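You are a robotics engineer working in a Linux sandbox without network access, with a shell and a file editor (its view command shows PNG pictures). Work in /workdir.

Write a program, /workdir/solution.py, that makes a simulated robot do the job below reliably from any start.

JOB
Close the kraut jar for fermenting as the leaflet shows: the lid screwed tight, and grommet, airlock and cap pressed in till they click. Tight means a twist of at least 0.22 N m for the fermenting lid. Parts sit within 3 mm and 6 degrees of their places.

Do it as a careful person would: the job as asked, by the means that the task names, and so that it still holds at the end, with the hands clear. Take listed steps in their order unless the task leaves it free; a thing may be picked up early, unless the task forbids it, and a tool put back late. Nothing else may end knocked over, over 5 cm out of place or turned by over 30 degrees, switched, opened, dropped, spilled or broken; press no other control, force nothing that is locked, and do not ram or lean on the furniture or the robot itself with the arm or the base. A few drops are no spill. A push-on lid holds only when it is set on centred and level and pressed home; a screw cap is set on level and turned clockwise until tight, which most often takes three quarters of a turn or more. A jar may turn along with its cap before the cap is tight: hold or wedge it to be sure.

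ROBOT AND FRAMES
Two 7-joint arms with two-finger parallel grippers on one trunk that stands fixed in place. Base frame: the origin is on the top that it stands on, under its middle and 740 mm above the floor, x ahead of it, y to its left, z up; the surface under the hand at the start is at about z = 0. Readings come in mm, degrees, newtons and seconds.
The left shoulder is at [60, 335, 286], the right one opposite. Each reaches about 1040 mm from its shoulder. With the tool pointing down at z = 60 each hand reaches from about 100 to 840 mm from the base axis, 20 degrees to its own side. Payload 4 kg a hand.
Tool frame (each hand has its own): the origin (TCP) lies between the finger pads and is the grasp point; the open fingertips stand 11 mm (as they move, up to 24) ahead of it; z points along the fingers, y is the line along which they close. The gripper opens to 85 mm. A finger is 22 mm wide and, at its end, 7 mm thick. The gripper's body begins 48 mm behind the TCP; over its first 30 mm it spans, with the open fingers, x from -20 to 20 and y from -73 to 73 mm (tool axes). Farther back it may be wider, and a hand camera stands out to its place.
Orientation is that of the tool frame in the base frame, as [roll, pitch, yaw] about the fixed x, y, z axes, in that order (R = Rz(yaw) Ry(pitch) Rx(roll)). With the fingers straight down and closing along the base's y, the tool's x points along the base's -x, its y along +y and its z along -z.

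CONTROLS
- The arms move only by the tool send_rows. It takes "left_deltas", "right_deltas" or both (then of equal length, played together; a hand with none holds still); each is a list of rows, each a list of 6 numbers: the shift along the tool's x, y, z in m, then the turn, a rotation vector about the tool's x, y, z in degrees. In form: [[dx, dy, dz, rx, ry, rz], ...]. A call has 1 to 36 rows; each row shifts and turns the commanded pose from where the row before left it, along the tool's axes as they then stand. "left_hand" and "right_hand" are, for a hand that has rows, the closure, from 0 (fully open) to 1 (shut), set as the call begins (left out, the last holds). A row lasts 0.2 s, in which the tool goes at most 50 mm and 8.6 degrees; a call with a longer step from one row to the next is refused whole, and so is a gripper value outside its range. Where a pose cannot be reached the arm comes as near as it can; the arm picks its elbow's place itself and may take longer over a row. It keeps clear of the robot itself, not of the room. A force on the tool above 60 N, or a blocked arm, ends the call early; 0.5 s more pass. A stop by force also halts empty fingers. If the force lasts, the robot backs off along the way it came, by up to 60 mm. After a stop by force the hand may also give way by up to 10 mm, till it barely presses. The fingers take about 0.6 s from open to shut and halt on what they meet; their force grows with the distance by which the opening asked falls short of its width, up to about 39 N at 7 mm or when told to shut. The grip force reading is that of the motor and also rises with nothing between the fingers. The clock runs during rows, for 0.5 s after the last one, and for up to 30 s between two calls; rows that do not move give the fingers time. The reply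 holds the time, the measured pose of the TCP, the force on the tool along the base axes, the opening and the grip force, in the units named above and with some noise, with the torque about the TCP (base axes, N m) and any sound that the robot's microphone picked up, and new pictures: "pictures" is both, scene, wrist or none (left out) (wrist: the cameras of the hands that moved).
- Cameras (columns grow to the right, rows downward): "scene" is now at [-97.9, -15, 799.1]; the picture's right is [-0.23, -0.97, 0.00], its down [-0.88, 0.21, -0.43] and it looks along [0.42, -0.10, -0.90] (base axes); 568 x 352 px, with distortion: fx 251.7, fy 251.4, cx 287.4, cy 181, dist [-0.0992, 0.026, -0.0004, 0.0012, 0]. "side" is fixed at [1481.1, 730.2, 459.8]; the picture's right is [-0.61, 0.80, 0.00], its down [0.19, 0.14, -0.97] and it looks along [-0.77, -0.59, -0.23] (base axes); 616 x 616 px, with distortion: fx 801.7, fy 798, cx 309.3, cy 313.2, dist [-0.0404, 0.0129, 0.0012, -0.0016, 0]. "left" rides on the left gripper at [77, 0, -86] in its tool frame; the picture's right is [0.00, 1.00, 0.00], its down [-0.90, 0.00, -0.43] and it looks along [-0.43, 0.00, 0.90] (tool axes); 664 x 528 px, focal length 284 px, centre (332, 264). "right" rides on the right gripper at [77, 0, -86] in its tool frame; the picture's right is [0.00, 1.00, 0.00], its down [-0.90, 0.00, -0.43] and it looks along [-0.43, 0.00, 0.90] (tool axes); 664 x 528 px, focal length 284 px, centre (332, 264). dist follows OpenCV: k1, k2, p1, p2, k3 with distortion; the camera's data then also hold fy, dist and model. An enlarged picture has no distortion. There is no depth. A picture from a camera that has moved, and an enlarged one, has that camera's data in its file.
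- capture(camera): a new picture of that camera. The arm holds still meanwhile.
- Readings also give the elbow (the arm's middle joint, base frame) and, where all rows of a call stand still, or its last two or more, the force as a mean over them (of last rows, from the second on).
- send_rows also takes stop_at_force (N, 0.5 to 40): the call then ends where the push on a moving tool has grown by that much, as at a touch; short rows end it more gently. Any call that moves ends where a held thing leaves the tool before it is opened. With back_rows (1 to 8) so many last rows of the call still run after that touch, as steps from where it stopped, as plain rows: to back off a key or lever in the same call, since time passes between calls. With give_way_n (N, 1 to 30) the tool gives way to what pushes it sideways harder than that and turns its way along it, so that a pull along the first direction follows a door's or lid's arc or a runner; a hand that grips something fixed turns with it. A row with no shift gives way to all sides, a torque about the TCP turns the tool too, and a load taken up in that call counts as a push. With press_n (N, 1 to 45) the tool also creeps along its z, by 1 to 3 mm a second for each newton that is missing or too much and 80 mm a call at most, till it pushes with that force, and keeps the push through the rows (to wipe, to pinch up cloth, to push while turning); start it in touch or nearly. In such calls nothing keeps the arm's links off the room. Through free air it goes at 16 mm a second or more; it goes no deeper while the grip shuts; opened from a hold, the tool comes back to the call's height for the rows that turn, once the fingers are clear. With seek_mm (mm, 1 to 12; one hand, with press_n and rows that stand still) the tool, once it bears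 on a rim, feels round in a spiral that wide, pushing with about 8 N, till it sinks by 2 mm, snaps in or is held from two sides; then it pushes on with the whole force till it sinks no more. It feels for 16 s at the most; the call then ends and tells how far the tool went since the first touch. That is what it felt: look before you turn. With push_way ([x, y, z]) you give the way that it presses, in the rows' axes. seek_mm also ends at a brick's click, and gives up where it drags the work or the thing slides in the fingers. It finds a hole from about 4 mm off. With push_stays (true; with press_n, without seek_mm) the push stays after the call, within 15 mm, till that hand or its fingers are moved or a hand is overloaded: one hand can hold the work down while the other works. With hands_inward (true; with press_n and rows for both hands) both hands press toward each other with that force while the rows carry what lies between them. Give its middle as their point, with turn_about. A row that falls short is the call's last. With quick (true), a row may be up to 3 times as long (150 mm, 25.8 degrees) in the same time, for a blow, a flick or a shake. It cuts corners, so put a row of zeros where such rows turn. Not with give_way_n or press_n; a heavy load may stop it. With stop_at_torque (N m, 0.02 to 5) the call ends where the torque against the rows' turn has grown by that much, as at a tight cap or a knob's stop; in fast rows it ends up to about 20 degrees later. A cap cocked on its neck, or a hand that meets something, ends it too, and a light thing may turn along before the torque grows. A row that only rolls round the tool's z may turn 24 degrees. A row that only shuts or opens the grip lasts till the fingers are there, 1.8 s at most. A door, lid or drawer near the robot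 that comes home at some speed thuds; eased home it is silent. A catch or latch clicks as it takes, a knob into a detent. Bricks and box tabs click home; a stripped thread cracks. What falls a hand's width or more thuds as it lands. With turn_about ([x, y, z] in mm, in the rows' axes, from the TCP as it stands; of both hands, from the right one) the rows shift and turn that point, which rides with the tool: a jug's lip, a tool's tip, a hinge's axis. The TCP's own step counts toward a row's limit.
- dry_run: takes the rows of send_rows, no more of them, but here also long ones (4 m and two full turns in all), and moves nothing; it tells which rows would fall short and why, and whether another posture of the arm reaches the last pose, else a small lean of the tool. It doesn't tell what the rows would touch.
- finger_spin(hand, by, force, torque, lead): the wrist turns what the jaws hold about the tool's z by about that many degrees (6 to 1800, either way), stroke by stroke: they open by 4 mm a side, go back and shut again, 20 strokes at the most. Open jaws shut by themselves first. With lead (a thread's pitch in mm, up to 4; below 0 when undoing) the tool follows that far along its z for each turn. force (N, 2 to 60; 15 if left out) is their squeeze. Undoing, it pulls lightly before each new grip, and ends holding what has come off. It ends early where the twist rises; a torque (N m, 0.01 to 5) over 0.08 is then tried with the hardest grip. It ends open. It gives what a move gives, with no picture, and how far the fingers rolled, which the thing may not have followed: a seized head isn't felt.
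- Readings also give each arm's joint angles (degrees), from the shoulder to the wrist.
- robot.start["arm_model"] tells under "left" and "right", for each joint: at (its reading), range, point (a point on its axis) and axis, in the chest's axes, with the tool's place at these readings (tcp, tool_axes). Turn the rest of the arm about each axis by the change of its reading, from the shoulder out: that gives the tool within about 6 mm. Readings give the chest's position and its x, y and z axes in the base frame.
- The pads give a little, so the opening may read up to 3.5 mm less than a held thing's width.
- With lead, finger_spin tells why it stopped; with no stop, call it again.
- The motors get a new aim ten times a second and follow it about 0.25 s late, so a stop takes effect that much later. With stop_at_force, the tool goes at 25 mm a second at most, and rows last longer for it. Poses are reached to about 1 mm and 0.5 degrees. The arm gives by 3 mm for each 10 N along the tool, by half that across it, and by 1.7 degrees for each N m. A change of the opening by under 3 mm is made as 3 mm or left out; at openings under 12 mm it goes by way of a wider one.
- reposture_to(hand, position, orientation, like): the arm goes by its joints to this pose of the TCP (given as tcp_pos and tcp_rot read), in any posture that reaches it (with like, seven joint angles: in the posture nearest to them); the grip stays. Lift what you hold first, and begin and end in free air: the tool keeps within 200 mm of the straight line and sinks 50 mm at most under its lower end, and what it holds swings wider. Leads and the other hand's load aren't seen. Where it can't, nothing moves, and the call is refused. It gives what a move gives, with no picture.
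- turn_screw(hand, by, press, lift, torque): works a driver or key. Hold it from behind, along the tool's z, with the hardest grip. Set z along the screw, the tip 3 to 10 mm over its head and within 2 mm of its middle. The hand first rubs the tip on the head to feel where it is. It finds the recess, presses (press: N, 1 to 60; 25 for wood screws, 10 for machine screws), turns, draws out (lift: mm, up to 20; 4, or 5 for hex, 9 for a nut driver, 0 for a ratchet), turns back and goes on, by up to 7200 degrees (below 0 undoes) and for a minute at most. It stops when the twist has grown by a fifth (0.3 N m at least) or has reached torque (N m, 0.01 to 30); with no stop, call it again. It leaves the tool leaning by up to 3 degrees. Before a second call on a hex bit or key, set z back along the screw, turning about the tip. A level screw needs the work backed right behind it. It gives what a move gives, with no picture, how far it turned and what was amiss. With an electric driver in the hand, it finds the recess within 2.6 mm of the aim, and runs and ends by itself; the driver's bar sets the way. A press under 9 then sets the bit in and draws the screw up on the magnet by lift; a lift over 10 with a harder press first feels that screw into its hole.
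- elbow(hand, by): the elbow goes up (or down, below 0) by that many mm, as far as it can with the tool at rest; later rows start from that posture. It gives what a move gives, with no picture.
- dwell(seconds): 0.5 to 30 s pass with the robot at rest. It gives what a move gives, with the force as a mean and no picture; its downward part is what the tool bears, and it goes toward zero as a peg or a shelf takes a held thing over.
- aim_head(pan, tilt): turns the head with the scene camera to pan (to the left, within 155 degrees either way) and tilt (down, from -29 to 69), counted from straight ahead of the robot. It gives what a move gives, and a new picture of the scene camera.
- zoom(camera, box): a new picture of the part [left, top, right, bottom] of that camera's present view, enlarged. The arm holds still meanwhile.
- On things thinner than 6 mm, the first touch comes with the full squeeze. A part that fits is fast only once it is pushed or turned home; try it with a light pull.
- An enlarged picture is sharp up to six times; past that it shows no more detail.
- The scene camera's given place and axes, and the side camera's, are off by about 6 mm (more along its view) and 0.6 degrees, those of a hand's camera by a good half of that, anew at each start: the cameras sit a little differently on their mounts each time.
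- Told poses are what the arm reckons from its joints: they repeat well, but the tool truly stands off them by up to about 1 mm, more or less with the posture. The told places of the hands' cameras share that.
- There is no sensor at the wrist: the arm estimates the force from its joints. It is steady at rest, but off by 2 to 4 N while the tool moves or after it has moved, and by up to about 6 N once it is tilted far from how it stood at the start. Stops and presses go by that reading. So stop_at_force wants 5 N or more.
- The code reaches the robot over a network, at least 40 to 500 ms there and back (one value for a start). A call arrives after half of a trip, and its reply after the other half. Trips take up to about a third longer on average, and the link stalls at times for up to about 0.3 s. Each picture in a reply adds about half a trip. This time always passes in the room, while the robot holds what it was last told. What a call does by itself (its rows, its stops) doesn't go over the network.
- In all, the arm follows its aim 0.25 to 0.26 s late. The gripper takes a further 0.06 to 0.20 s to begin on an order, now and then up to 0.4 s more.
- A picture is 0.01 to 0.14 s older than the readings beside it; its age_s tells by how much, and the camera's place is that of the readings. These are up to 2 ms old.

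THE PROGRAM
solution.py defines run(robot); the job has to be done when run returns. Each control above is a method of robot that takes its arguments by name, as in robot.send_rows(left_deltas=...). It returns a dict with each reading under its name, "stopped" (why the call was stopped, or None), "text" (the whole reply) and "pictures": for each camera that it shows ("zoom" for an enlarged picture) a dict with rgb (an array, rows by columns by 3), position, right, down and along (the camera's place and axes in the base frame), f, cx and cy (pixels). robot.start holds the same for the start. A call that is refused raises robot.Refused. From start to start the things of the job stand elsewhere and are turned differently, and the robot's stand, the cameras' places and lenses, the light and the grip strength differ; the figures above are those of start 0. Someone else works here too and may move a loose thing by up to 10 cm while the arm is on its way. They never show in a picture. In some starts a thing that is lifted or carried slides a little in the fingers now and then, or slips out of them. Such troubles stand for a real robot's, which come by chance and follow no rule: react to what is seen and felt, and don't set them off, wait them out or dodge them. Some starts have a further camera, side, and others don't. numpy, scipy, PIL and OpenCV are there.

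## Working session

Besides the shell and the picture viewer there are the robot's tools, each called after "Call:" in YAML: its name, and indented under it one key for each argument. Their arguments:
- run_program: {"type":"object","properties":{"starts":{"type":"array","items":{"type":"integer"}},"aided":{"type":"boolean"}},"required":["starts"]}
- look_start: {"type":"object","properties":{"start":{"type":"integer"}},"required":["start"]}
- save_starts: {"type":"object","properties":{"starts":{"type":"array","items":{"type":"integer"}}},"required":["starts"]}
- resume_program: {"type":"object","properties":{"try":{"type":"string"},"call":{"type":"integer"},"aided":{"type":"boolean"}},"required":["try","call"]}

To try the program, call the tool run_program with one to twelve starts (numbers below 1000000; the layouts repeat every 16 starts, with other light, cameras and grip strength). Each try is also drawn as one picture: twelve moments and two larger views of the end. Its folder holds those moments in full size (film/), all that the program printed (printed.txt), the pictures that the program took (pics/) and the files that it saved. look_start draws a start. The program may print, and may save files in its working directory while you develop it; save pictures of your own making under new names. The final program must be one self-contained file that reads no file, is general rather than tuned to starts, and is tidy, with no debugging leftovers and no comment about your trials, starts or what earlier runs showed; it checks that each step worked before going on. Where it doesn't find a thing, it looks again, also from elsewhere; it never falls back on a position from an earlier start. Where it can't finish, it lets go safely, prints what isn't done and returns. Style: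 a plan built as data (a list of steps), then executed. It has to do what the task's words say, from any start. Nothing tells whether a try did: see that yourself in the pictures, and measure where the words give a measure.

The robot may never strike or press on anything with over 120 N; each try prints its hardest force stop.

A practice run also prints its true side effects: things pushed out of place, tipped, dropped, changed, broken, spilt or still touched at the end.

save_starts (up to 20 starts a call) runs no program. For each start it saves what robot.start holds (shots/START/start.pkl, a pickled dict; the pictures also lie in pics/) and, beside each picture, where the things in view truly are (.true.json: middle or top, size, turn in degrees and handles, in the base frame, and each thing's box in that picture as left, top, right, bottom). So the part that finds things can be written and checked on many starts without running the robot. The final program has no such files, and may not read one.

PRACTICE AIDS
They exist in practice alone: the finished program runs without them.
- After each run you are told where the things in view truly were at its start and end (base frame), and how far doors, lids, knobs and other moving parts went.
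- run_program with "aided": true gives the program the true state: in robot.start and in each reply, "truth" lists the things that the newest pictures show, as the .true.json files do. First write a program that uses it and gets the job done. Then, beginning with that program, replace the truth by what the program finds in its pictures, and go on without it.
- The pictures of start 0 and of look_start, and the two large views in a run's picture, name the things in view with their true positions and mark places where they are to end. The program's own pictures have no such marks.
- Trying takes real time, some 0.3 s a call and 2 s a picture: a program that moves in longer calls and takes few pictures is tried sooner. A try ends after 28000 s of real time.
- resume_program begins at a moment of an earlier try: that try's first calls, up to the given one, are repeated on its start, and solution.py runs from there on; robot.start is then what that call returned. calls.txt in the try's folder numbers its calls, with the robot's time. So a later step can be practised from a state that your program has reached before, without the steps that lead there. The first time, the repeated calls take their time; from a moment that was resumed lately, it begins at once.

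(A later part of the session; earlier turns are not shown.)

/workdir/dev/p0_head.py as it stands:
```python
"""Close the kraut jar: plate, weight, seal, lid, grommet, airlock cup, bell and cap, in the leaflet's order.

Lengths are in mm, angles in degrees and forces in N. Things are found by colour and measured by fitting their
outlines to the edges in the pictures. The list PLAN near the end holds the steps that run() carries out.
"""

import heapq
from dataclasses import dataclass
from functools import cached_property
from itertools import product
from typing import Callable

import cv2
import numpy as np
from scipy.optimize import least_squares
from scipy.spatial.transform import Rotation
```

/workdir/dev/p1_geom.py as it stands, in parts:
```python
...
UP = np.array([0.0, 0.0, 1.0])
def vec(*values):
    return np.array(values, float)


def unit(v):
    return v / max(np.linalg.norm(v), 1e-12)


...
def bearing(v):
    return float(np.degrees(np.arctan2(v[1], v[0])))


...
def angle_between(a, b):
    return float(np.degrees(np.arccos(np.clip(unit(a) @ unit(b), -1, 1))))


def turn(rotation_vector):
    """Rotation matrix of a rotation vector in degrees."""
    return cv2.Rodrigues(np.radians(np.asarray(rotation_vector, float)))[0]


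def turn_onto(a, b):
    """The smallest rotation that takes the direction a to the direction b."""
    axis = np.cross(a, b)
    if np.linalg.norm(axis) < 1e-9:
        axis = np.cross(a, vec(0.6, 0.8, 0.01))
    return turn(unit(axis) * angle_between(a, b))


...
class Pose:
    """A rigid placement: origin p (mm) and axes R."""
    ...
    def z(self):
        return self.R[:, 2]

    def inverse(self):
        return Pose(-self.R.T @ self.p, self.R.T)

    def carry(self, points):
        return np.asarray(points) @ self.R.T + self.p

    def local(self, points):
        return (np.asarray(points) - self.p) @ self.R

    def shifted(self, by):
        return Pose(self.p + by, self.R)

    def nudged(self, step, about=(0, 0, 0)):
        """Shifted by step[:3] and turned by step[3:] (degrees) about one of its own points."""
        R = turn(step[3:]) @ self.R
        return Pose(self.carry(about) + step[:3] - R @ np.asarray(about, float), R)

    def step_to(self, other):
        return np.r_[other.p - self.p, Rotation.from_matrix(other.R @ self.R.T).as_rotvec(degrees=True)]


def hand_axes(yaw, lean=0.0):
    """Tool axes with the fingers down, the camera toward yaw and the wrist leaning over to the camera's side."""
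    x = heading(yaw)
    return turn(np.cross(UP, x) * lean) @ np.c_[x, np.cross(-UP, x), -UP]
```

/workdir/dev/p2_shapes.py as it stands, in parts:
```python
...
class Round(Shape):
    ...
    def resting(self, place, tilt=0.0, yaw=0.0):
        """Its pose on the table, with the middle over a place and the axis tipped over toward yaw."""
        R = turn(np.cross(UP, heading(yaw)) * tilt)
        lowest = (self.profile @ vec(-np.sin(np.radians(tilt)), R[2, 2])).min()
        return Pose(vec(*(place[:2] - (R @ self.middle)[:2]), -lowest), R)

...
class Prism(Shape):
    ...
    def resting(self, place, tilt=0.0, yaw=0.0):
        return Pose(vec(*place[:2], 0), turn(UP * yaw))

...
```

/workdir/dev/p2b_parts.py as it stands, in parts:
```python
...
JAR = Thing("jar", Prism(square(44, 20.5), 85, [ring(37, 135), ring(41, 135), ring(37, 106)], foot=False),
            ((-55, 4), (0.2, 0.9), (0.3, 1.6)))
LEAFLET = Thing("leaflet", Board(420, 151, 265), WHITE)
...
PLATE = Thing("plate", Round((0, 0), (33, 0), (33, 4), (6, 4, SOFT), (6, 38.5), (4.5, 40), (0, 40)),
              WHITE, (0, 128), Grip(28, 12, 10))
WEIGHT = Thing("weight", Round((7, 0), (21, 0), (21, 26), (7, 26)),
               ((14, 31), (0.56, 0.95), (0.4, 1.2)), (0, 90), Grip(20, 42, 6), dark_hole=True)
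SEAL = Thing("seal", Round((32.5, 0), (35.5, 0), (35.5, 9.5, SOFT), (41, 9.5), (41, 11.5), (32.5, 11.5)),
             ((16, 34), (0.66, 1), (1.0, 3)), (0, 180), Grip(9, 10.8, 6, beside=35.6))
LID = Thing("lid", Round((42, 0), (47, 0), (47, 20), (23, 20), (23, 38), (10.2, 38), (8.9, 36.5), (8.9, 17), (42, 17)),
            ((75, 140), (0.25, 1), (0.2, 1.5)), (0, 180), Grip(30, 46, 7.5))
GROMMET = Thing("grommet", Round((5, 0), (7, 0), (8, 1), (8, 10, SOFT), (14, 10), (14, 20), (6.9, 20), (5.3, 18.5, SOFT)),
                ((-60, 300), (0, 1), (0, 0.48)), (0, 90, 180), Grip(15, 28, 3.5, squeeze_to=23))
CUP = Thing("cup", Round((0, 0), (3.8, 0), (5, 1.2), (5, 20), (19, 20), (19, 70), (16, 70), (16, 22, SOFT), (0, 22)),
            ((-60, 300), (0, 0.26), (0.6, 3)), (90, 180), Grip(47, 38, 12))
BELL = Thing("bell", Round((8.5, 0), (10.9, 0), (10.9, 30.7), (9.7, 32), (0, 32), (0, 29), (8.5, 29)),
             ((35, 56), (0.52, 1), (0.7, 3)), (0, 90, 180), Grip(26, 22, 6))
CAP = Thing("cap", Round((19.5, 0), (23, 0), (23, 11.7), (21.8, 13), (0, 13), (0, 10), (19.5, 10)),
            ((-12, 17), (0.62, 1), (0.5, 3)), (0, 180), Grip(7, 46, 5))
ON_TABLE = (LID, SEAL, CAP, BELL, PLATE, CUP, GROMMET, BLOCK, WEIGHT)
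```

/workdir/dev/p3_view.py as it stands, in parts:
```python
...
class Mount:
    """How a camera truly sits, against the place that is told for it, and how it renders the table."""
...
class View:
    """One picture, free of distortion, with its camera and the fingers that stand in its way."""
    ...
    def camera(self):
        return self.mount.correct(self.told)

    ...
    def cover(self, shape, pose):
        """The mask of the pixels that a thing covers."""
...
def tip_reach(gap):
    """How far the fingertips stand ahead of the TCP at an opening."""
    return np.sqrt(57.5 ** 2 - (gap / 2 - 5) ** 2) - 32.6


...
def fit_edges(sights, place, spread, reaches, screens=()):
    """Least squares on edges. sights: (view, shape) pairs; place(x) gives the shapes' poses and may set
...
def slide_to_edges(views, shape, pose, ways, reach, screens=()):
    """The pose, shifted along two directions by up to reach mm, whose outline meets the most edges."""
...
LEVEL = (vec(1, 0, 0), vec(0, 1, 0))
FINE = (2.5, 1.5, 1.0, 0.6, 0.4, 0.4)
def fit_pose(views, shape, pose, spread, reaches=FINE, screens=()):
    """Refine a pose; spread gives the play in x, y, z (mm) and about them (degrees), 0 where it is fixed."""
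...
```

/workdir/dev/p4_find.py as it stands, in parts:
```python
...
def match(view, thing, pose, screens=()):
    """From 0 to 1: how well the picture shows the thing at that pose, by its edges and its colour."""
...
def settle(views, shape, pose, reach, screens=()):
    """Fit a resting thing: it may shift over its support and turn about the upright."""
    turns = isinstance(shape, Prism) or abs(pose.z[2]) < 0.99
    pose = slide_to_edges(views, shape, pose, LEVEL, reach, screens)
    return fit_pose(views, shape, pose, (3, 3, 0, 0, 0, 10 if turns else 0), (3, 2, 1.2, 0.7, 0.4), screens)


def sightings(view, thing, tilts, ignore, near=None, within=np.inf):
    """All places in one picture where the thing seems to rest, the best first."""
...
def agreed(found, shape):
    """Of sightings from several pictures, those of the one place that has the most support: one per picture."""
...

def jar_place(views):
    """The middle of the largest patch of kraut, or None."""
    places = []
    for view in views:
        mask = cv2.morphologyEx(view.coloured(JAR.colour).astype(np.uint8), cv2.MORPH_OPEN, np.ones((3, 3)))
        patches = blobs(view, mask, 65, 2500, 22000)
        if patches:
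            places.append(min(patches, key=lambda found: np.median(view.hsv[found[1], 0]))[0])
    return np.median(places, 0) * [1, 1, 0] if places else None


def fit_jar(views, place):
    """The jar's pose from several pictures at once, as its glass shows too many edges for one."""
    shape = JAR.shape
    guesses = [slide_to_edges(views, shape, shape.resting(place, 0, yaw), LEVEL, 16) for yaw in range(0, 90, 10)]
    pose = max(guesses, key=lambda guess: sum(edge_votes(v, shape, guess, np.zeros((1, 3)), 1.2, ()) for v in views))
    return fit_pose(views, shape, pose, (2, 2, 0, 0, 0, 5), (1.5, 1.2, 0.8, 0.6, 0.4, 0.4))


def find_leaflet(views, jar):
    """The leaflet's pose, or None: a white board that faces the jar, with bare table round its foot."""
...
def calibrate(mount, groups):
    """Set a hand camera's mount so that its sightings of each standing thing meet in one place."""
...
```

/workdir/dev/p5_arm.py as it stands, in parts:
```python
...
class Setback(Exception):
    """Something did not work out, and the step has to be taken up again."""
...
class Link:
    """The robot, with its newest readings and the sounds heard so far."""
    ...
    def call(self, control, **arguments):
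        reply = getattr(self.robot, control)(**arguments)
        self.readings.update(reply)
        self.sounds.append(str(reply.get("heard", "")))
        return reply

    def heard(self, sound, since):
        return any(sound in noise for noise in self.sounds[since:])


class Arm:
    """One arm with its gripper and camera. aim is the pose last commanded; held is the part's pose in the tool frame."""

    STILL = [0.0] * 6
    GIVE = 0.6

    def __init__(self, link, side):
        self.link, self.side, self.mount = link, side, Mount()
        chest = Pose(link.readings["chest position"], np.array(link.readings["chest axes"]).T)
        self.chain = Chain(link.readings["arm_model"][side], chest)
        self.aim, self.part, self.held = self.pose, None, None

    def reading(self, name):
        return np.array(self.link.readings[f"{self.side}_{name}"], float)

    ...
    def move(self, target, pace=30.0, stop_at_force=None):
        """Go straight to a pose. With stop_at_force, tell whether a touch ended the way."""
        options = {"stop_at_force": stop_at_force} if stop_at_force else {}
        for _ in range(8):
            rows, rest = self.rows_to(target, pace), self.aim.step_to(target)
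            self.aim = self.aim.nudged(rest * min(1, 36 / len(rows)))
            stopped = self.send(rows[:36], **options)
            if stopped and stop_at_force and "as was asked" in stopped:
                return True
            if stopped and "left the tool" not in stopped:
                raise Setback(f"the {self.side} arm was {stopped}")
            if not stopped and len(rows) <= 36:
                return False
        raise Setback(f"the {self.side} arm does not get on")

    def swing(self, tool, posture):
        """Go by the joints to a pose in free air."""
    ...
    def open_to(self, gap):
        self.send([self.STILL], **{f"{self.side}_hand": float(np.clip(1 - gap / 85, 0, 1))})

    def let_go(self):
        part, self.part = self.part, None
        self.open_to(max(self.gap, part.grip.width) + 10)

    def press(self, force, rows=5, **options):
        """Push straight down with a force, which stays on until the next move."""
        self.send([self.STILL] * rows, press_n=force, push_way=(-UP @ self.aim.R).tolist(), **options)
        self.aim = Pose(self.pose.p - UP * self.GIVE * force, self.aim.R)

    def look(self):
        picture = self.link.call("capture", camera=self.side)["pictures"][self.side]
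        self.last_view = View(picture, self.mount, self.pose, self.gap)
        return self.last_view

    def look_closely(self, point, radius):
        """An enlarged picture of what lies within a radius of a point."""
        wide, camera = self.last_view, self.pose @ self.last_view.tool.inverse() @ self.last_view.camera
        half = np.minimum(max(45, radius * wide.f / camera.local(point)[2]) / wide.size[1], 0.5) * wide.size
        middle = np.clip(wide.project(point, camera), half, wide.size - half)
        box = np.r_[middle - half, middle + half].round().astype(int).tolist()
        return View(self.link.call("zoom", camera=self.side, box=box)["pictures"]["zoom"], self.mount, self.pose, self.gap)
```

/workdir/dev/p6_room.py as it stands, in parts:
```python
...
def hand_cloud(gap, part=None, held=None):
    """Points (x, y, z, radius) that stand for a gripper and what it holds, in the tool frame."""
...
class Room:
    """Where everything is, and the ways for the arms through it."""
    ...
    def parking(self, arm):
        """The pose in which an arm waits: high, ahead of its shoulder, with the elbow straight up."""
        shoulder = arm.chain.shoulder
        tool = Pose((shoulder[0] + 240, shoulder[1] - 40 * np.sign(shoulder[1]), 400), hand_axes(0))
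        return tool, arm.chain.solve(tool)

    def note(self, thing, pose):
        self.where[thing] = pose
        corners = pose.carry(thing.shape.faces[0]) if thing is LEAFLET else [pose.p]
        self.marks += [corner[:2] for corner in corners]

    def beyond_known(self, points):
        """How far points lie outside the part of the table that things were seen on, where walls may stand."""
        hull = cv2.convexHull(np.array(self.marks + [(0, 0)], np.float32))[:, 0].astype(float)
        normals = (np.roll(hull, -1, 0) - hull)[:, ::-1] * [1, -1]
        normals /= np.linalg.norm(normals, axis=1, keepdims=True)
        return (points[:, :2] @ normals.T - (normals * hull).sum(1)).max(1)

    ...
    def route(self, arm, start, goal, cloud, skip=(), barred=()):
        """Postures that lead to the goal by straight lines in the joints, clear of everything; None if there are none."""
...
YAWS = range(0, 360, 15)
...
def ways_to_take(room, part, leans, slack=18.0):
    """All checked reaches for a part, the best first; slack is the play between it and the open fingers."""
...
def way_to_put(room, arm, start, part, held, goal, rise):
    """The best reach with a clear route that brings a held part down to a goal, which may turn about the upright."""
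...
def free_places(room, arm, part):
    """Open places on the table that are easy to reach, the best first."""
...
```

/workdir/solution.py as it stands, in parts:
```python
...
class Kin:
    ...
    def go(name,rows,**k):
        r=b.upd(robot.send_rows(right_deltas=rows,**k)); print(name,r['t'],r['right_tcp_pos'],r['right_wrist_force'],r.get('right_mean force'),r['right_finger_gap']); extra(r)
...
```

```bash
cd /workdir/dev; python - <<'EOF'
s=open('p5_arm.py').read()
s=s.replace('''    """One arm with its gripper and camera. aim is the pose last commanded; held is the part's pose in the tool frame."""
''','''    """One arm with its gripper and camera. aim is the pose last commanded, way_out the pose in free air that it
    went in from, and held the pose of the part in its fingers, in the tool frame."""
''')
s=s.replace("self.aim, self.part, self.held = self.pose, None, None","self.aim, self.way_out, self.part, self.held, self.last_view = self.pose, None, None, None, None")
s=s.replace('''            if not stopped and len(rows) <= 36:
                return False
''','''            if not stopped and len(rows) <= 36:
                if stop_at_force or np.linalg.norm(self.pose.p - target.p) < 2.5:
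                    return False
                self.aim = self.pose
''')
s=s.replace('''    def let_go(self):
        part, self.part = self.part, None
        self.open_to(max(self.gap, part.grip.width) + 10)
''','''    def grip(self, part, pose):
        """Shut the fingers on a part that rests at a pose; they draw it to their middle."""
        grip = part.grip
        self.open_to(grip.squeeze_to)
        if not (grip.squeeze_to or grip.width) - 4.5 < self.gap < grip.width + 3:
            raise Setback(f"the fingers shut to {self.gap:.0f} mm and not on the {part.name}")
        held = self.pose.inverse() @ pose
        aside = held.carry(UP * grip.level)[1]
        self.part, self.held = part, held.shifted(vec(0, np.sign(aside) * grip.beside - aside, 0))

    def let_go(self):
        part, self.part = self.part, None
        self.open_to(max(self.gap, part.grip.width) + 10)

    def back_out(self):
        if self.way_out is not None:
            way_out, self.way_out = self.way_out, None
            self.move(way_out)
''')
open('p5_arm.py','w').write(s)

s=open('p4_find.py').read()
s=s.replace('''def jar_place(views):''','''def best_fit(thing, group):
    """The resting pose that suits all pictures of a group of sightings best, and how well."""
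    views, guesses = [s.view for s in group], []
    for s in sorted(group, key=lambda s: -s.score):
        if all(angle_between(s.pose.z, guess.z) > 25 for guess in guesses):
            guesses.append(s.pose)
    fits = [settle(views, thing.shape, guess, 6) for guess in guesses]
    return max(((np.mean([match(view, thing, pose) for view in views]), pose) for pose in fits), key=lambda fit: fit[0])


def fit_raised(views, shape, pose, screens, play=3.0):
    """Fit a part on the jar, where it may also stand high or lean."""
    pose = slide_to_edges(views, shape, pose, LEVEL, 5, screens)
    return fit_pose(views, shape, pose, (2, 2, play, 1.5 * play, 1.5 * play, 0), (play,) + FINE, screens)


def fit_in_hand(view, part, held):
    """A held part's pose in the tool frame, and how well it matches. It may have slid or tipped between the pads."""
    tool, fits = view.tool, []
    for tip in (0, 12, -12, 25, -25, 40, -40):
        guess = tool @ Pose(R=turn((0, tip, 0))) @ held
        guess = tool.inverse() @ slide_to_edges([view], part.shape, guess, tool.R.T[::2], 16)
        pose, = fit_edges([(view, part.shape)], lambda x: [tool @ guess.nudged(x, guess.local(vec(0, 0, 12)))],
                          (2, 0.5, 2, 2, 5, 2), FINE)
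        fits.append((match(view, part, pose) - 0.002 * abs(tip), tool.inverse() @ pose))
        if fits[-1][0] > 0.7:
            break
    return max(fits, key=lambda fit: fit[0])


def jar_place(views):''')
open('p4_find.py','w').write(s)
EOF
cat > p7_crew.py <<'EOF'


# ----------------------------------------------------------------------------- getting about and looking

class Crew:
    """Both arms in their room: how they get about, and how they find and measure things."""

    def __init__(self, robot):
        self.link, self.refusal, self.head = Link(robot), robot.Refused, Mount()
        self.arms = [Arm(self.link, side) for side in ("right", "left")]
        self.room, self.active = Room(self.arms), self.arms[0]
        self.offsets = {arm: np.zeros(3) for arm in self.arms}

    def follow_route(self, arm, tool, posture):
        barred = []
        while len(barred) < 4:
            cloud = hand_cloud(arm.gap, arm.part, arm.held)
            way = self.room.route(arm, arm.posture, posture, cloud, [arm.part], barred)
            if way is None:
                break
            try:
                for node in way:
                    start = arm.posture
                    hops = np.linspace(start, node, 2 + int(np.abs(node - start)[:6].max() / 60))[1:]
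                    for hop, reached in zip(hops, arm.chain.place(hops)[2]):
                        arm.swing(tool if np.allclose(hop, posture) else reached, hop)
                return
            except self.refusal:
                barred.append((arm.posture, node))
        raise Setback(f"the {arm.side} arm has no clear way")

    def park(self, arm):
        tool, posture = self.room.parking(arm)
        if np.abs(arm.posture - posture).max() > 5:
            arm.back_out()
            self.follow_route(arm, tool, posture)

    def travel(self, reach):
        """Bring an arm to a hover pose. Only one arm is out at a time."""
        if reach.arm is not self.active:
            self.park(self.active)
        self.active = reach.arm
        self.follow_route(reach.arm, reach.hover, reach.posture)

    def lookout(self, arm, place, yaw):
        tool = Pose(place, hand_axes(yaw))
        return self.room.reach(arm, tool, tool, hand_cloud(85), self.room.solids(arm), least=20)

    def tour(self, place, count, arms=None):
        """Take an arm to up to count lookouts over a place, each turned well away from the others."""
        inward = unit((self.room.where[JAR].p - place) * [1, 1, 0])
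        for shift in (0 * UP, UP * 60, inward * 80 + UP * 40, inward * 160 + UP * 80, inward * 260 + UP * 100):
            left = [reach for arm in arms or self.arms for yaw in YAWS[::2] if (reach := self.lookout(arm, place + shift, yaw))]
            if left:
                break
        while left and count:
            reach = min(left, key=lambda r: r.cost + 0.1 * np.abs(r.posture - r.arm.posture).sum())
            left.remove(reach)
            if self.room.route(reach.arm, reach.arm.posture, reach.posture, hand_cloud(85)):
                self.travel(reach)
                yield reach.arm
                left = [r for r in left if r.arm is reach.arm and angle_between(r.tool.R[:, 0], reach.tool.R[:, 0]) > 85]
                count -= 1

    def look_from_head(self, pan):
        return View(self.link.call("aim_head", pan=pan, tilt=58)["pictures"]["scene"], self.head)

    def round_the_jar(self, arm, height, turns):
        """Take an arm over the jar, with its camera at these turns from the arm's own direction."""
        jar = self.room.where[JAR].p
        for extra in turns:
            reach = self.lookout(arm, jar + UP * height, bearing(jar - arm.chain.shoulder) + extra)
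            if reach is not None:
                self.travel(reach)
                yield

    def survey(self):
        """Find the jar, the leaflet and the parts, and learn how each hand's camera sits."""
        room = self.room
        for arm in self.arms:
            arm.swing(*room.parking(arm))
            arm.look()
        overviews, wide, close = [], [], {arm: [] for arm in self.arms}
        for pan in (0, -40, 40):
            overviews.append(self.look_from_head(pan))
            jar = jar_place(overviews[-1:])
            if jar is not None:
                break
        else:
            jar = jar_place([arm.last_view for arm in self.arms])
        if jar is None:
            raise Setback("the jar is not to be seen")
        room.note(JAR, Pose(jar))
        for arm in self.arms:
            wide += [arm.look() for _ in self.round_the_jar(arm, 380, (-135, -45, 45, 135))]
        room.note(JAR, Pose(jar_place(wide + overviews)))
        leaflet = find_leaflet(overviews + wide, room.where[JAR].p)
        leaflet = leaflet or find_leaflet([self.look_from_head(pan) for pan in (-40, 40)] + wide, room.where[JAR].p)
        if leaflet is not None:
            room.note(LEAFLET, leaflet)
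        for arm in self.arms[::-1]:
            for _ in self.round_the_jar(arm, 220, (135, 15, -105) if arm is self.arms[1] else (-105, 15, 135)):
                wide.append(arm.look())
                close[arm].append(arm.look_closely(room.where[JAR].p + UP * 100, 80))
        self.take_stock(wide, close)

    def take_stock(self, wide, close):
        room, groups = self.room, {}
        for thing in ON_TABLE:
            found = [s for view in wide for s in sightings(view, thing, thing.tilts[:1], self.accounted(view, thing))]
            group = agreed(found, thing.shape)
            if len(group) >= 3:
                groups[thing] = group
                room.where[thing] = max(group, key=lambda s: s.score).pose
        jars = {}
        for arm in self.arms:
            calibrate(arm.mount, [(thing.shape, group) for thing, group in groups.items() if thing.tilts[0] == 0])
            jars[arm] = fit_jar(close[arm], room.where[JAR].p)
        room.note(JAR, Pose(np.mean([jar.p for jar in jars.values()], 0), jars[self.arms[0]].R))
        self.offsets = {arm: jar.p - room.where[JAR].p for arm, jar in jars.items()}
        for thing, group in groups.items():
            room.note(thing, best_fit(thing, group)[1])

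    def accounted(self, view, thing):
        """The mask of what other things, whose places are known, cover in a picture."""
        mask = np.zeros(view.rgb.shape[:2], np.uint8)
        for other, pose in self.room.where.items():
            if other is not thing:
                mask |= cv2.dilate(view.cover(other.shape, pose).astype(np.uint8), np.ones((5, 5) if other is LEAFLET else (1, 1)))
        return mask > 0

    def search(self, thing, near):
        """Look for a thing on the table from one lookout after another, the nearest first."""
        room = self.room
        room.where.pop(thing, None)
        self.active.open_to(85)
        grid = np.mgrid[150:800:210, -330:331:220, 0:1].reshape(3, -1).T.astype(float)
        grid = grid[room.beyond_known(grid) < 120]
        for place in [near * [1, 1, 0], *sorted(grid, key=lambda place: np.linalg.norm(place - near))]:
            views = [arm.look() for arm in self.tour(place + UP * 290, 3)]
            found = [s for view in views for s in sightings(view, thing, thing.tilts, self.accounted(view, thing))]
            for _ in range(2):
                group = agreed(found, thing.shape)
                if group:
                    middle = group[0].pose.carry(thing.shape.middle)
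                    if self.make_sure(thing, middle):
                        return
                    found = [s for s in found if np.linalg.norm(s.pose.carry(thing.shape.middle) - middle) > 22]
        raise Setback(f"the {thing.name} is not to be found")

    def make_sure(self, thing, middle):
        """Look at a place from close by and from several sides, and note the thing if it rests there."""
        views = [arm.look_closely(middle, thing.shape.radius + 40) for arm in self.tour(middle + UP * 130, 3)]
        found = [s for view in views
                 for s in sightings(view, thing, thing.tilts, self.accounted(view, thing), near=middle, within=40)]
        if found:
            score, pose = best_fit(thing, found)
            if score > 0.55:
                self.room.note(thing, pose)
        return thing in self.room.where

    def known(self, arm, thing):
        """A thing's pose as this arm reckons it."""
        return self.room.where[thing].shifted(self.offsets[arm])

    def learn(self, arm, thing, pose):
        self.room.where[thing] = pose.shifted(-self.offsets[arm])

    def screens(self, arm, thing):
        """The things that may hide parts of a thing from this arm's camera."""
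        place = self.room.where[thing].p
        near = [other for other, pose in self.room.where.items()
                if other not in (thing, LEAFLET, arm.part) and np.linalg.norm((pose.p - place)[:2]) < 130]
        in_hand = [(arm.part.shape, arm.pose @ arm.held)] if arm.part else []
        return [(other.shape, self.known(arm, other)) for other in near] + in_hand

    def measure(self, arm, thing):
        """Measure a thing anew from where the arm stands; tell how well the picture bears it out."""
        shape, pose, screens = thing.shape, self.known(arm, thing), self.screens(arm, thing)
        view = arm.look_closely(pose.carry(shape.middle), max(shape.radius, shape.height / 2) + 22)
        if pose.p[2] > 60:
            pose = fit_raised([view], shape, pose, screens, play=0.3)
        else:
            pose = settle([view], shape, pose, 8, screens)
        score = match(view, thing, pose, screens)
        if score > 0.45:
            self.learn(arm, thing, pose)
        return score

    def measure_in_hand(self, arm):
        shape = arm.part.shape
        view = arm.look_closely((arm.pose @ arm.held).carry(shape.middle), max(shape.radius, shape.height / 2) + 18)
        score, held = fit_in_hand(view, arm.part, arm.held)
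        if score > 0.35:
            arm.held = held
        return score

    def inspect(self, part):
        """Measure a part on the jar from two sides; tell how well the pictures bear it out."""
        arm, shape = self.active, part.shape
        pose, screens = self.known(arm, part), self.screens(arm, part)
        arm.open_to(85)
        top = max(135, pose.p[2] + shape.height)
        views = [arm.look_closely(pose.carry(shape.middle), max(shape.radius, shape.height / 2) + 18)
                 for _ in self.tour(vec(*pose.p[:2], top + 60), 2, [arm])]
        pose = fit_raised(views, shape, pose, screens)
        self.learn(arm, part, pose)
        return np.mean([match(view, part, pose, screens) for view in views])
EOF
cat > p8_job.py <<'EOF'


# ----------------------------------------------------------------------------- the job

@dataclass(frozen=True)
class Step:
    """One picture of the leaflet: a part goes onto another. The heights are those of the part's underside."""

    part: Thing
    onto: Thing
    mouth: float              # the top of all that is already on the jar
    rests: float              # where the part comes to rest by itself
    home: float               # where it has to end
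    fasten: Callable = None   # what brings it from the one to the other
    push: float = 0.0         # the push that starts it on its way while it is still held
    tips_above: float = 0.0   # the fingertips stay above this, and the part drops the rest of the way
    press_gap: float = 0.0    # the opening with which the fingertips press on its top
    clicks: bool = False


class Job(Crew):
    """Carries out steps: each round it does whatever the state of the part calls for."""

    ROUNDS = 24

    def __init__(self, robot):
        super().__init__(robot)
        self.last_seen, self.clicked = {}, set()

    def carry_out(self, step):
        for _ in range(self.ROUNDS):
            try:
                if self.advance(step):
                    return True
            except (Setback, self.refusal) as setback:
                print(f"{step.part.name}: {setback}")
                self.withdraw(step.part)
        return False

    def advance(self, step):
        part, room = step.part, self.room
        if self.active.part is part:
            self.deliver(self.active, step)
        elif part not in room.where:
            self.search(part, self.last_seen.get(part, room.where[JAR].p))
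        elif part not in room.stack:
            self.take(step)
        elif self.is_home(step):
            return True
        else:
            step.fasten(self, step)
            self.check_seat(step)
        return False

    def withdraw(self, part):
        """After a setback: bring the hand back into free air, and mark where a lost part left it."""
        arm = self.active
        try:
            if arm.part is None and part not in self.room.where:
                self.last_seen.setdefault(part, arm.pose.p)
            if arm.part is None and arm.way_out is not None:
                arm.open_to(max(arm.gap, part.grip.width) + 6)
            arm.back_out()
        except (Setback, self.refusal) as setback:
            print(f"{part.name}: {setback}")

    # ---- taking

    @staticmethod
    def ready_to_put(part, held, allowance=0.0):
        """Whether a part that is held like this can go onto the jar."""
        return angle_between(held.z, -UP) < (92 if part is CUP else 18) + allowance

    def lowest(self, step, held):
        """How low the part's underside is carried."""
        tips = held.local([(x, 0, tip_reach(step.part.grip.width)) for x in (-11, 11)])[:, 2].min()
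        return max(step.home - 3, step.tips_above - tips)

    def way_to_jar(self, step, arm, start, held):
        lowest = self.lowest(step, held)
        goal = Pose(vec(*self.known(arm, JAR).p[:2], lowest))
        return way_to_put(self.room, arm, start, step.part, held, goal, step.mouth + 45 - lowest)

    def way_to_table(self, part, arm, start, held, tilt):
        for place in free_places(self.room, arm, part)[:36:12]:
            reach = way_to_put(self.room, arm, start, part, held, part.shape.resting(place, tilt), 70)
            if reach is not None:
                return reach
        return None

    def plan_take(self, step):
        """A grasp from which the part can go straight onto the jar, or else to a better place on the table."""
        part, room = step.part, self.room
        pose = room.where[part]
        slight, steep = ((0, 20, -20, 40, -40) if part is CUP else (0, 15, -15)), (0, 15, -15, 30, -30, 45, -45, 58, -58)
        options = [(slight, 18, None), (steep, 18, part.tilts[0]), (slight, 8, None), (steep, 8, part.tilts[0]), (steep, 12, 90)]
        for leans, slack, tilt in options:
            reaches = [(reach, reach.tool.inverse() @ pose) for reach in ways_to_take(room, part, leans, slack)]
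            if tilt is None:
                reaches = [(reach, held) for reach, held in reaches if self.ready_to_put(part, held)]
            else:
                reaches = [(reach, held) for reach, held in reaches if abs(angle_between(held.z, -UP) - tilt) < 62]
            for reach, held in reaches[:6]:
                arm, start = reach.arm, reach.posture
                if room.route(arm, arm.posture, start, hand_cloud(reach.opening)) and (
                        self.way_to_jar(step, arm, start, held) if tilt is None
                        else self.way_to_table(part, arm, start, held, tilt)):
                    return reach
        self.last_seen[part] = room.where.pop(part).p
        raise Setback(f"there is no way to take the {part.name}")

    def take(self, step):
        part, room = step.part, self.room
        planned, reach = room.where[part], self.plan_take(step)
        arm = reach.arm
        self.travel(reach)
        arm.open_to(reach.opening)
        if self.measure(arm, part) <= 0.45:
            self.last_seen[part] = room.where.pop(part).p
            raise Setback("it is no longer where it was")
        pose = self.known(arm, part)
        change = room.where[part].carry(part.shape.middle) - planned.carry(part.shape.middle)
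        if np.linalg.norm(change) > 6 or angle_between(pose.z, planned.z) > 8:
            return
        arm.way_out = pose @ planned.inverse() @ reach.hover
        arm.move(arm.way_out)
        if arm.move(pose @ planned.inverse() @ reach.tool, pace=5, stop_at_force=8):
            arm.back_out()
            self.check_neighbours(arm, part)
            raise Setback("the fingers met something on the way down")
        arm.grip(part, pose)
        del room.where[part]
        self.last_seen.pop(part, None)
        arm.back_out()

    def check_neighbours(self, arm, part):
        place = self.room.where[part].p
        near = [thing for thing in ON_TABLE if thing in self.room.where and thing not in self.room.stack
                and np.linalg.norm(self.room.where[thing].p - place) < 190]
        for thing in [thing for thing in near if self.measure(arm, thing) <= 0.45]:
            self.search(thing, self.room.where[thing].p)

    # ---- putting

    @staticmethod
    def upright_at(arm, place):
        """The tool pose, near the present one, that holds the part upright with its underside at a place."""
        R = turn_onto(arm.aim.R @ arm.held.z, UP) @ arm.aim.R
        return Pose(place - R @ arm.held.p, R)

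    def deliver(self, arm, step):
        part = step.part
        reach = self.ready_to_put(part, arm.held, 8) and self.way_to_jar(step, arm, arm.posture, arm.held)
        if not reach:
            return self.set_down(arm)
        self.travel(reach)
        arm.way_out = reach.hover
        for clear in (25, 8):
            self.measure_in_hand(arm)
            if not self.ready_to_put(part, arm.held, 8):
                return arm.back_out()
            over = self.upright_at(arm, vec(*self.known(arm, step.onto).p[:2], step.mouth + 25))
            if clear == 25:
                if over.z[2] < -0.8:
                    arm.move(over.shifted(-60 * unit(over.R[:, 0] * [1, 1, 0])))
                else:
                    arm.move(over)
                if step.onto is not JAR:
                    self.measure(arm, step.onto)
                arm.move(self.upright_at(arm, vec(*self.known(arm, step.onto).p[:2], step.mouth + 22)))
        self.insert(arm, step, self.known(arm, step.onto).p[:2])
        self.check_seat(step)

    def insert(self, arm, step, axis):
        """Lower the held part along the axis till it rests, push it on its way, and let go."""
        part, since = step.part, len(self.link.sounds)
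        arm.way_out = self.upright_at(arm, vec(*axis, step.mouth + 45))
        arm.move(self.upright_at(arm, vec(*axis, step.mouth + 8)), pace=5, stop_at_force=8)
        touched = arm.move(self.upright_at(arm, vec(*axis, self.lowest(step, arm.held))), pace=2, stop_at_force=6)
        if touched and step.push:
            arm.press(step.push)
        if touched and (arm.pose @ arm.held).p[2] > (step.home + 8 if step.clicks else step.rests + 4):
            raise Setback("it stands on a rim")
        if step.clicks:
            for force in (22, 32):
                if not self.link.heard("snap", since):
                    arm.press(force)
            arm.press(8)
            if self.link.heard("snap", since):
                self.clicked.add(part)
        arm.let_go()
        self.learn(arm, part, Pose(vec(*axis, step.home if step.clicks else step.rests)))
        self.room.stack.append(part)
        arm.back_out()

    def set_down(self, arm):
        """Put the held part on a free place of the table, as near to upright as the hand can turn it."""
        part, shape = arm.part, arm.part.shape
        self.measure_in_hand(arm)
        for tilt in part.tilts:
            reach = self.way_to_table(part, arm, arm.posture, arm.held, tilt)
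            if reach is not None:
                break
        else:
            raise Setback(f"there is no place for the {part.name}")
        goal = reach.tool @ arm.held
        self.travel(reach)
        self.measure_in_hand(arm)
        R = turn_onto(reach.tool.R @ arm.held.z, goal.z) @ reach.tool.R
        tool = Pose(goal.p - R @ arm.held.p, R)
        arm.way_out = tool.shifted(UP * 70)
        arm.move(arm.way_out)
        if not arm.move(tool.shifted(UP * 12), pace=5, stop_at_force=8):
            arm.move(tool.shifted(-UP * 3), pace=2, stop_at_force=6)
        arm.let_go()
        self.learn(arm, part, shape.resting(goal.carry(shape.middle), tilt, bearing(goal.z)))
        arm.back_out()

    # ---- checking and making fast

    def misfit(self, step):
        """How far a part on the jar is off the axis, how much it leans, and how high it stands above its home."""
        pose = self.room.where[step.part]
        aside = np.linalg.norm((pose.carry(step.part.shape.middle) - self.room.where[step.onto].p)[:2])
        return aside, angle_between(pose.z, UP), pose.p[2] - step.home

    def check_seat(self, step):
        """Look at a part on the jar. If it is not there or not on its way home, it has to be fetched again."""
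        part = step.part
        score = self.inspect(part)
        aside, lean, high = self.misfit(step)
        if score < 0.25:
            self.room.stack.remove(part)
            self.last_seen[part] = self.room.where.pop(part).p
            raise Setback("it is not on the jar")
        if not self.is_home(step) and (step.fasten is None or aside > 4 or lean > 14):
            self.room.stack.remove(part)
            raise Setback(f"it sits {aside:.1f} mm off the middle, {lean:.0f} degrees askew and {high:.1f} mm high")

    def is_home(self, step):
        aside, lean, high = self.misfit(step)
        made_fast = step.fasten is None or step.part in self.clicked
        return made_fast and aside < 2.3 and lean < 4.5 and abs(high) < (2.5 if step.fasten else 6)

    def over_part(self, part, tips, gap, turned=None):
        """Bring the hand upright over a part on the jar; gives the pose in which its tips are at that height."""
        arm = self.active
        place = vec(*self.known(arm, part).p[:2], tips + tip_reach(gap))
        cloud, solids = hand_cloud(gap), self.room.solids(arm, self.room.stack)
        reaches = [self.room.reach(arm, Pose(place, hand_axes(yaw)), Pose(place + UP * 45, hand_axes(yaw)), cloud, solids)
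                   for yaw in YAWS]
        reach = min(filter(None, reaches), default=None, key=lambda r: r.cost + (
            0.1 * np.abs(r.posture - arm.posture).sum() if turned is None else abs(r.posture[6] - turned)))
        if reach is None:
            raise Setback(f"the {arm.side} hand does not get over the jar")
        self.travel(reach)
        arm.way_out = reach.hover
        return reach.tool

    def press_home(self, step):
        """Press on the part's top with the fingertips."""
        arm, part, since = self.active, step.part, len(self.link.sounds)
        tool = self.over_part(part, step.home + part.shape.height, step.press_gap)
        arm.open_to(step.press_gap)
        if not arm.move(tool.shifted(UP * 16), pace=5, stop_at_force=8):
            arm.move(tool.shifted(-UP * 3), pace=2, stop_at_force=6)
        for force in (18, 32, 45):
            if not self.link.heard("snap", since):
                arm.press(force)
        arm.press(8)
        high = arm.pose.p[2] - tool.p[2]
        if self.link.heard("snap", since) or (not step.clicks and high < 2.5):
            self.clicked.add(part)
        arm.back_out()

    def screw_tight(self, step):
        """Take the lid by its knob and turn it clockwise till the twist is well over what is asked."""
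        arm, part = self.active, step.part
        knob = self.room.where[part].p[2] + part.grip.level - part.grip.bite
        tool = self.over_part(part, knob + 1, part.grip.width, turned=0)
        arm.open_to(part.grip.width + 14)
        if arm.move(tool, pace=5, stop_at_force=8):
            raise Setback("the fingers met something on the way down")
        for _ in range(3):
            reply = self.link.call("finger_spin", hand=arm.side, by=720, force=30, torque=0.45, lead=4)
            if reply["stopped"]:
                break
        arm.aim = arm.pose
        if "rose to the torque" in str(reply["stopped"]):
            self.clicked.add(part)
            self.room.where[part].p[2] = step.home
        arm.open_to(part.grip.width + 14)
        arm.back_out()

    def clear_hands(self):
        """Put down what is still held, and take both arms away from the work."""
        for arm in sorted(self.arms, key=lambda arm: arm is not self.active):
            for action in ([self.set_down] if arm.part else []) + [self.park]:
                try:
                    action(arm)
                except (Setback, self.refusal) as setback:
                    print(setback)


PLAN = [
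    Step(PLATE, JAR, mouth=135, rests=85, home=85),
    Step(WEIGHT, PLATE, mouth=135, rests=89, home=89, tips_above=131),
    Step(SEAL, JAR, mouth=135, rests=132.5, home=126, fasten=Job.press_home, press_gap=67),
    Step(LID, SEAL, mouth=138, rests=128, home=122, fasten=Job.screw_tight),
    Step(GROMMET, LID, mouth=160, rests=155.5, home=150, fasten=Job.press_home, push=12, clicks=True),
    Step(CUP, GROMMET, mouth=170, rests=167, home=150, fasten=Job.press_home, push=14, press_gap=28, clicks=True),
    Step(BELL, CUP, mouth=220, rests=185, home=185, tips_above=222),
    Step(CAP, CUP, mouth=220, rests=219.4, home=210.5, fasten=Job.press_home, push=12, clicks=True),
]


def run(robot):
    job, left = Job(robot), list(PLAN)
    try:
        job.survey()
        while left and job.carry_out(left[0]):
            print(f"the {left.pop(0).part.name} is in place")
    except (Setback, robot.Refused) as setback:
        print(setback)
    job.clear_hands()
    print("not done: " + ", ".join(step.part.name for step in left) if left else "the jar is closed")
EOF
cat > trace.py <<'EOF'


# ===== DEV TRACE =====
import pickle as _pk, time as _tm, traceback as _tb
np.set_printoptions(precision=1, suppress=True, linewidth=200)
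_run = run
class _Rec:
    def __init__(s, robot):
        s.r, s.Refused, s.start, s.log, s.t = robot, robot.Refused, robot.start, [], 0
        s.log.append(('start', {}, s.pack(robot.start)))
    def pack(s, r):
        r = dict(r)
        r['pictures'] = {k: dict(p, rgb=cv2.imencode('.png', np.ascontiguousarray(p['rgb']))[1]) for k, p in (r.get('pictures') or {}).items()}
        return r
    def __getattr__(s, name):
        def f(**k):
            try: r = getattr(s.r, name)(**k)
            except s.Refused as e:
                s.log.append((name, k, str(e))); print('   REFUSED', name, e); raise
            s.log.append((name, k, s.pack(r))); s.t = r.get('t', s.t)
            h = k.get('hand') or ('left' if 'left_deltas' in k else 'right')
            if r.get('stopped') or r.get('heard') or 'press_n' in k or name == 'finger_spin':
                print('     #%d %s %s%s' % (len(s.log) - 1, name, 'press %s ' % k['press_n'] if 'press_n' in k else '', r[h + '_tcp_pos']), 'F', r[h + '_wrist_force'], 'gap', r[h + '_finger_gap'], r.get('heard') or '', r.get('fingers rolled') or '', str(r.get('stopped') or '')[:90])
            return r
        return f
_R = [None]
def _pp(p): return '%s tilt %.1f' % (p.p, angle_between(p.z, UP))
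def _wrap(cls, name, after):
    f = getattr(cls, name)
    def g(self, *a, **k):
        r = f(self, *a, **k); after(self, r, *a, **k); return r
    setattr(cls, name, g)
def _say(*a): print('  #%d t%.0f' % (len(_R[0].log) - 1, _R[0].t), *a)
def _stock(s, r, *a):
    for th, p in s.room.where.items(): _say('stock', th.name, p.carry(th.shape.middle), round(bearing(p.z if abs(p.z[2]) < .9 else p.R[:, 0])))
    _say('offsets', [(a.side, s.offsets[a], a.mount.error) for a in s.arms])
_wrap(Crew, 'take_stock', _stock)
_m = Crew.measure
def _measure(s, arm, th):
    old = s.known(arm, th); r = _m(s, arm, th); _say('measure', arm.side, th.name, '%.2f' % r, _pp(s.known(arm, th)), 'change', s.known(arm, th).p - old.p); return r
Crew.measure = _measure
_h = Crew.measure_in_hand
def _hand(s, arm):
    old = arm.held; r = _h(s, arm); _say('in hand', arm.part.name, '%.2f' % r, 'slid', arm.held.p - old.p, 'tipped', old.step_to(arm.held)[3:], 'gap', arm.gap); return r
Crew.measure_in_hand = _hand
_wrap(Crew, 'inspect', lambda s, r, part, *a: _say('inspect', part.name, '%.2f' % r, _pp(s.known(s.active, part)), 'from jar', (s.room.where[part].p - s.room.where[JAR].p)[:2]))
_wrap(Crew, 'make_sure', lambda s, r, th, m: _say('make sure', th.name, m, r and _pp(s.room.where[th])))
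_wrap(Job, 'plan_take', lambda s, r, st: _say('plan', st.part.name, r.arm.side, 'cost %.0f lean %.0f open %.0f' % (r.cost, angle_between(r.tool.z, -UP), r.opening), r.posture.round()))
_wrap(Job, 'set_down', lambda s, r, arm: _say('set down'))
_wrap(Arm, 'grip', lambda s, r, part, pose: _say('grip', part.name, s.gap, s.reading('grip_force'), s.pose.p, s.held.p))
def run(robot):
    rec = _R[0] = _Rec(robot); t0 = _tm.process_time()
    try: _run(rec)
    except Exception: _tb.print_exc(file=__import__('sys').stdout)
    finally:
        if not hasattr(robot, 'replay'): _pk.dump(rec.log, open('rec.pkl', 'wb'))
        print('calls', len(rec.log), 'robot t', rec.t, 'cpu %.0f' % (_tm.process_time() - t0))
EOF
cat > build.sh <<'EOF'
#!/bin/sh
# usage: build.sh [dev]
cd /workdir/dev
cat p0_head.py p1_geom.py p2_shapes.py p2b_parts.py p3_view.py p4_find.py p5_arm.py p6_room.py p7_crew.py p8_job.py > /workdir/solution.py
[ "$1" = dev ] && cat trace.py >> /workdir/solution.py
python -m py_compile /workdir/solution.py && wc -l /workdir/solution.py
EOF
chmod +x build.sh; ./build.sh dev; python -m pyflakes ../solution.py 2>&1 | head
```

```text
1799 /workdir/solution.py
python3.13: No module named pyflakes
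```

Call:
run_program:
  starts: [7]

```text
start 7: the program ran to its end; ended at 7580 s after 2435 calls; force stops 0; side effects: none; picture: runs/014_start7/film.png
truly, at the start (base frame, mm): stemmed press plate middle [478.0, 188.0, 20.0], turned 165.0 degrees; stoneware weight middle [448.0, 100.0, 13.0], turned 160.0 degrees; lip seal middle [556.0, -165.0, 6.0], turned -84.0 degrees; airlock bell middle [412.0, -116.0, 16.0], turned -3.0 degrees; fermenting lid middle [698.0, -13.0, 19.0], turned 40.0 degrees; rubber grommet middle [360.0, -213.0, 10.0], turned 0.0 degrees; airlock cup middle [163.0, -17.0, 19.0], turned -70.0 degrees; airlock cap middle [353.0, 133.0, 7.0], turned -91.0 degrees; fermenting jar leaflet middle [627.0, -342.0, 133.0], turned -180.0 degrees; square kraut jar middle [438.0, -10.0, 68.0], turned 180.0 degrees; airlock block middle [278.0, -60.0, 12.0], turned 180.0 degrees
truly, at the end (base frame, mm): stemmed press plate middle [438.0, -11.0, 105.0], turned 135.0 degrees; stoneware weight middle [448.0, 100.0, 13.0], turned 160.0 degrees; lip seal middle [556.0, -165.0, 6.0], turned -84.0 degrees; airlock bell middle [412.0, -116.0, 16.0], turned -3.0 degrees; fermenting lid middle [698.0, -13.0, 19.0], turned 40.0 degrees; rubber grommet middle [360.0, -213.0, 10.0], turned 0.0 degrees; airlock cup middle [163.0, -17.0, 19.0], turned -70.0 degrees; airlock cap middle [353.0, 133.0, 7.0], turned -91.0 degrees
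ft cost 3 lean 0 open 30 [ 19.  30.   0. 102.   0.  48.  -4.]
  #45 t161 measure left plate 0.86 [479.5 187.    0. ] tilt 0.0 change [-2.3  0.7  0. ]
  #48 t167 grip plate 12.1 43.6 [479.6 187.   42.6] [-0.3 -0.  42.6]
  #52 t172 in hand plate 0.88 slid [ 0.  -0.6  0. ] tipped [-0.1  0.1  0. ] gap 12.1
  #55 t174 in hand plate 0.87 slid [ 0.   0.3 -0.4] tipped [0.1 0.1 0.1] gap 12.1
     #57 send_rows [439.4, -11.4, 127.6] F [-0.9, 0.7, 2.8] gap 12.1   stopped in row 31 (left hand): the force on the tool changed by as much as was asked; the 
  #64 t193 inspect plate 0.00 [439.5 -11.2  84.8] tilt 0.2 from jar [ 0.3 -0.5]
plate: it is not on the jar
  #84 t250 make sure plate [20.9 15.4 20. ] False
plate: the plate is not to be found
  #285 t884 make sure plate [51.6 51.6 16.2] False
plate: the plate is not to be found
plate: the plate is not to be found
plate: the plate is not to be found
  #509 t1580 make sure plate [21.8 13.4 20. ] False
plate: the plate is not to be found
  #615 t1908 make sure plate [21.2 14.1 20. ] False
plate: the plate is not to be found
  #818 t2545 make sure plate [17.5 22.6 20. ] False
plate: the plate is not to be found
  #837 t2597 make sure plate [19.6 15.8 20. ] False
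  #904 t2800 make sure plate [36.3 -4.3 16.2] False
plate: the plate is not to be found
plate: the plate is not to be found
  #1058 t3292 make sure plate [21.2 14.9 20. ] False
plate: the plate is not to be found
  #1164 t3628 make sure plate [21.2 12.8 20. ] False
plate: the plate is not to be found
  #1271 t3956 make sure plate [21.2 14.1 20. ] False
plate: the plate is not to be found
plate: the plate is not to be found
  #1481 t4613 make sure plate [21.7 12.4 20. ] False
plate: the plate is not to be found
  #1587 t4944 make sure plate [20.7 15.4 20. ] False
plate: the plate is not to be found
  #1694 t5277 make sure plate [21.  12.7 20. ] False
plate: the plate is not to be found
plate: the plate is not to be found
plate: the plate is not to be found
  #2008 t6245 make sure plate [  60.7 -312.7   16.2] False
  #2112 t6564 make sure plate [22.9 18.6 20. ] False
plate: the plate is not to be found
  #2131 t6616 make sure plate [20.9 14.1 20. ] False
  #2198 t6820 make sure plate [36.4 -4.3 16.2] False
   REFUSED reposture_to it found no way there; nothing moved
plate: the plate is not to be found
plate: the plate is not to be found
plate: the plate is not to be found
not done: plate, weight, seal, lid, grommet, cup, bell, cap
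calls 2436 robot t 7580.0 cpu 250
```

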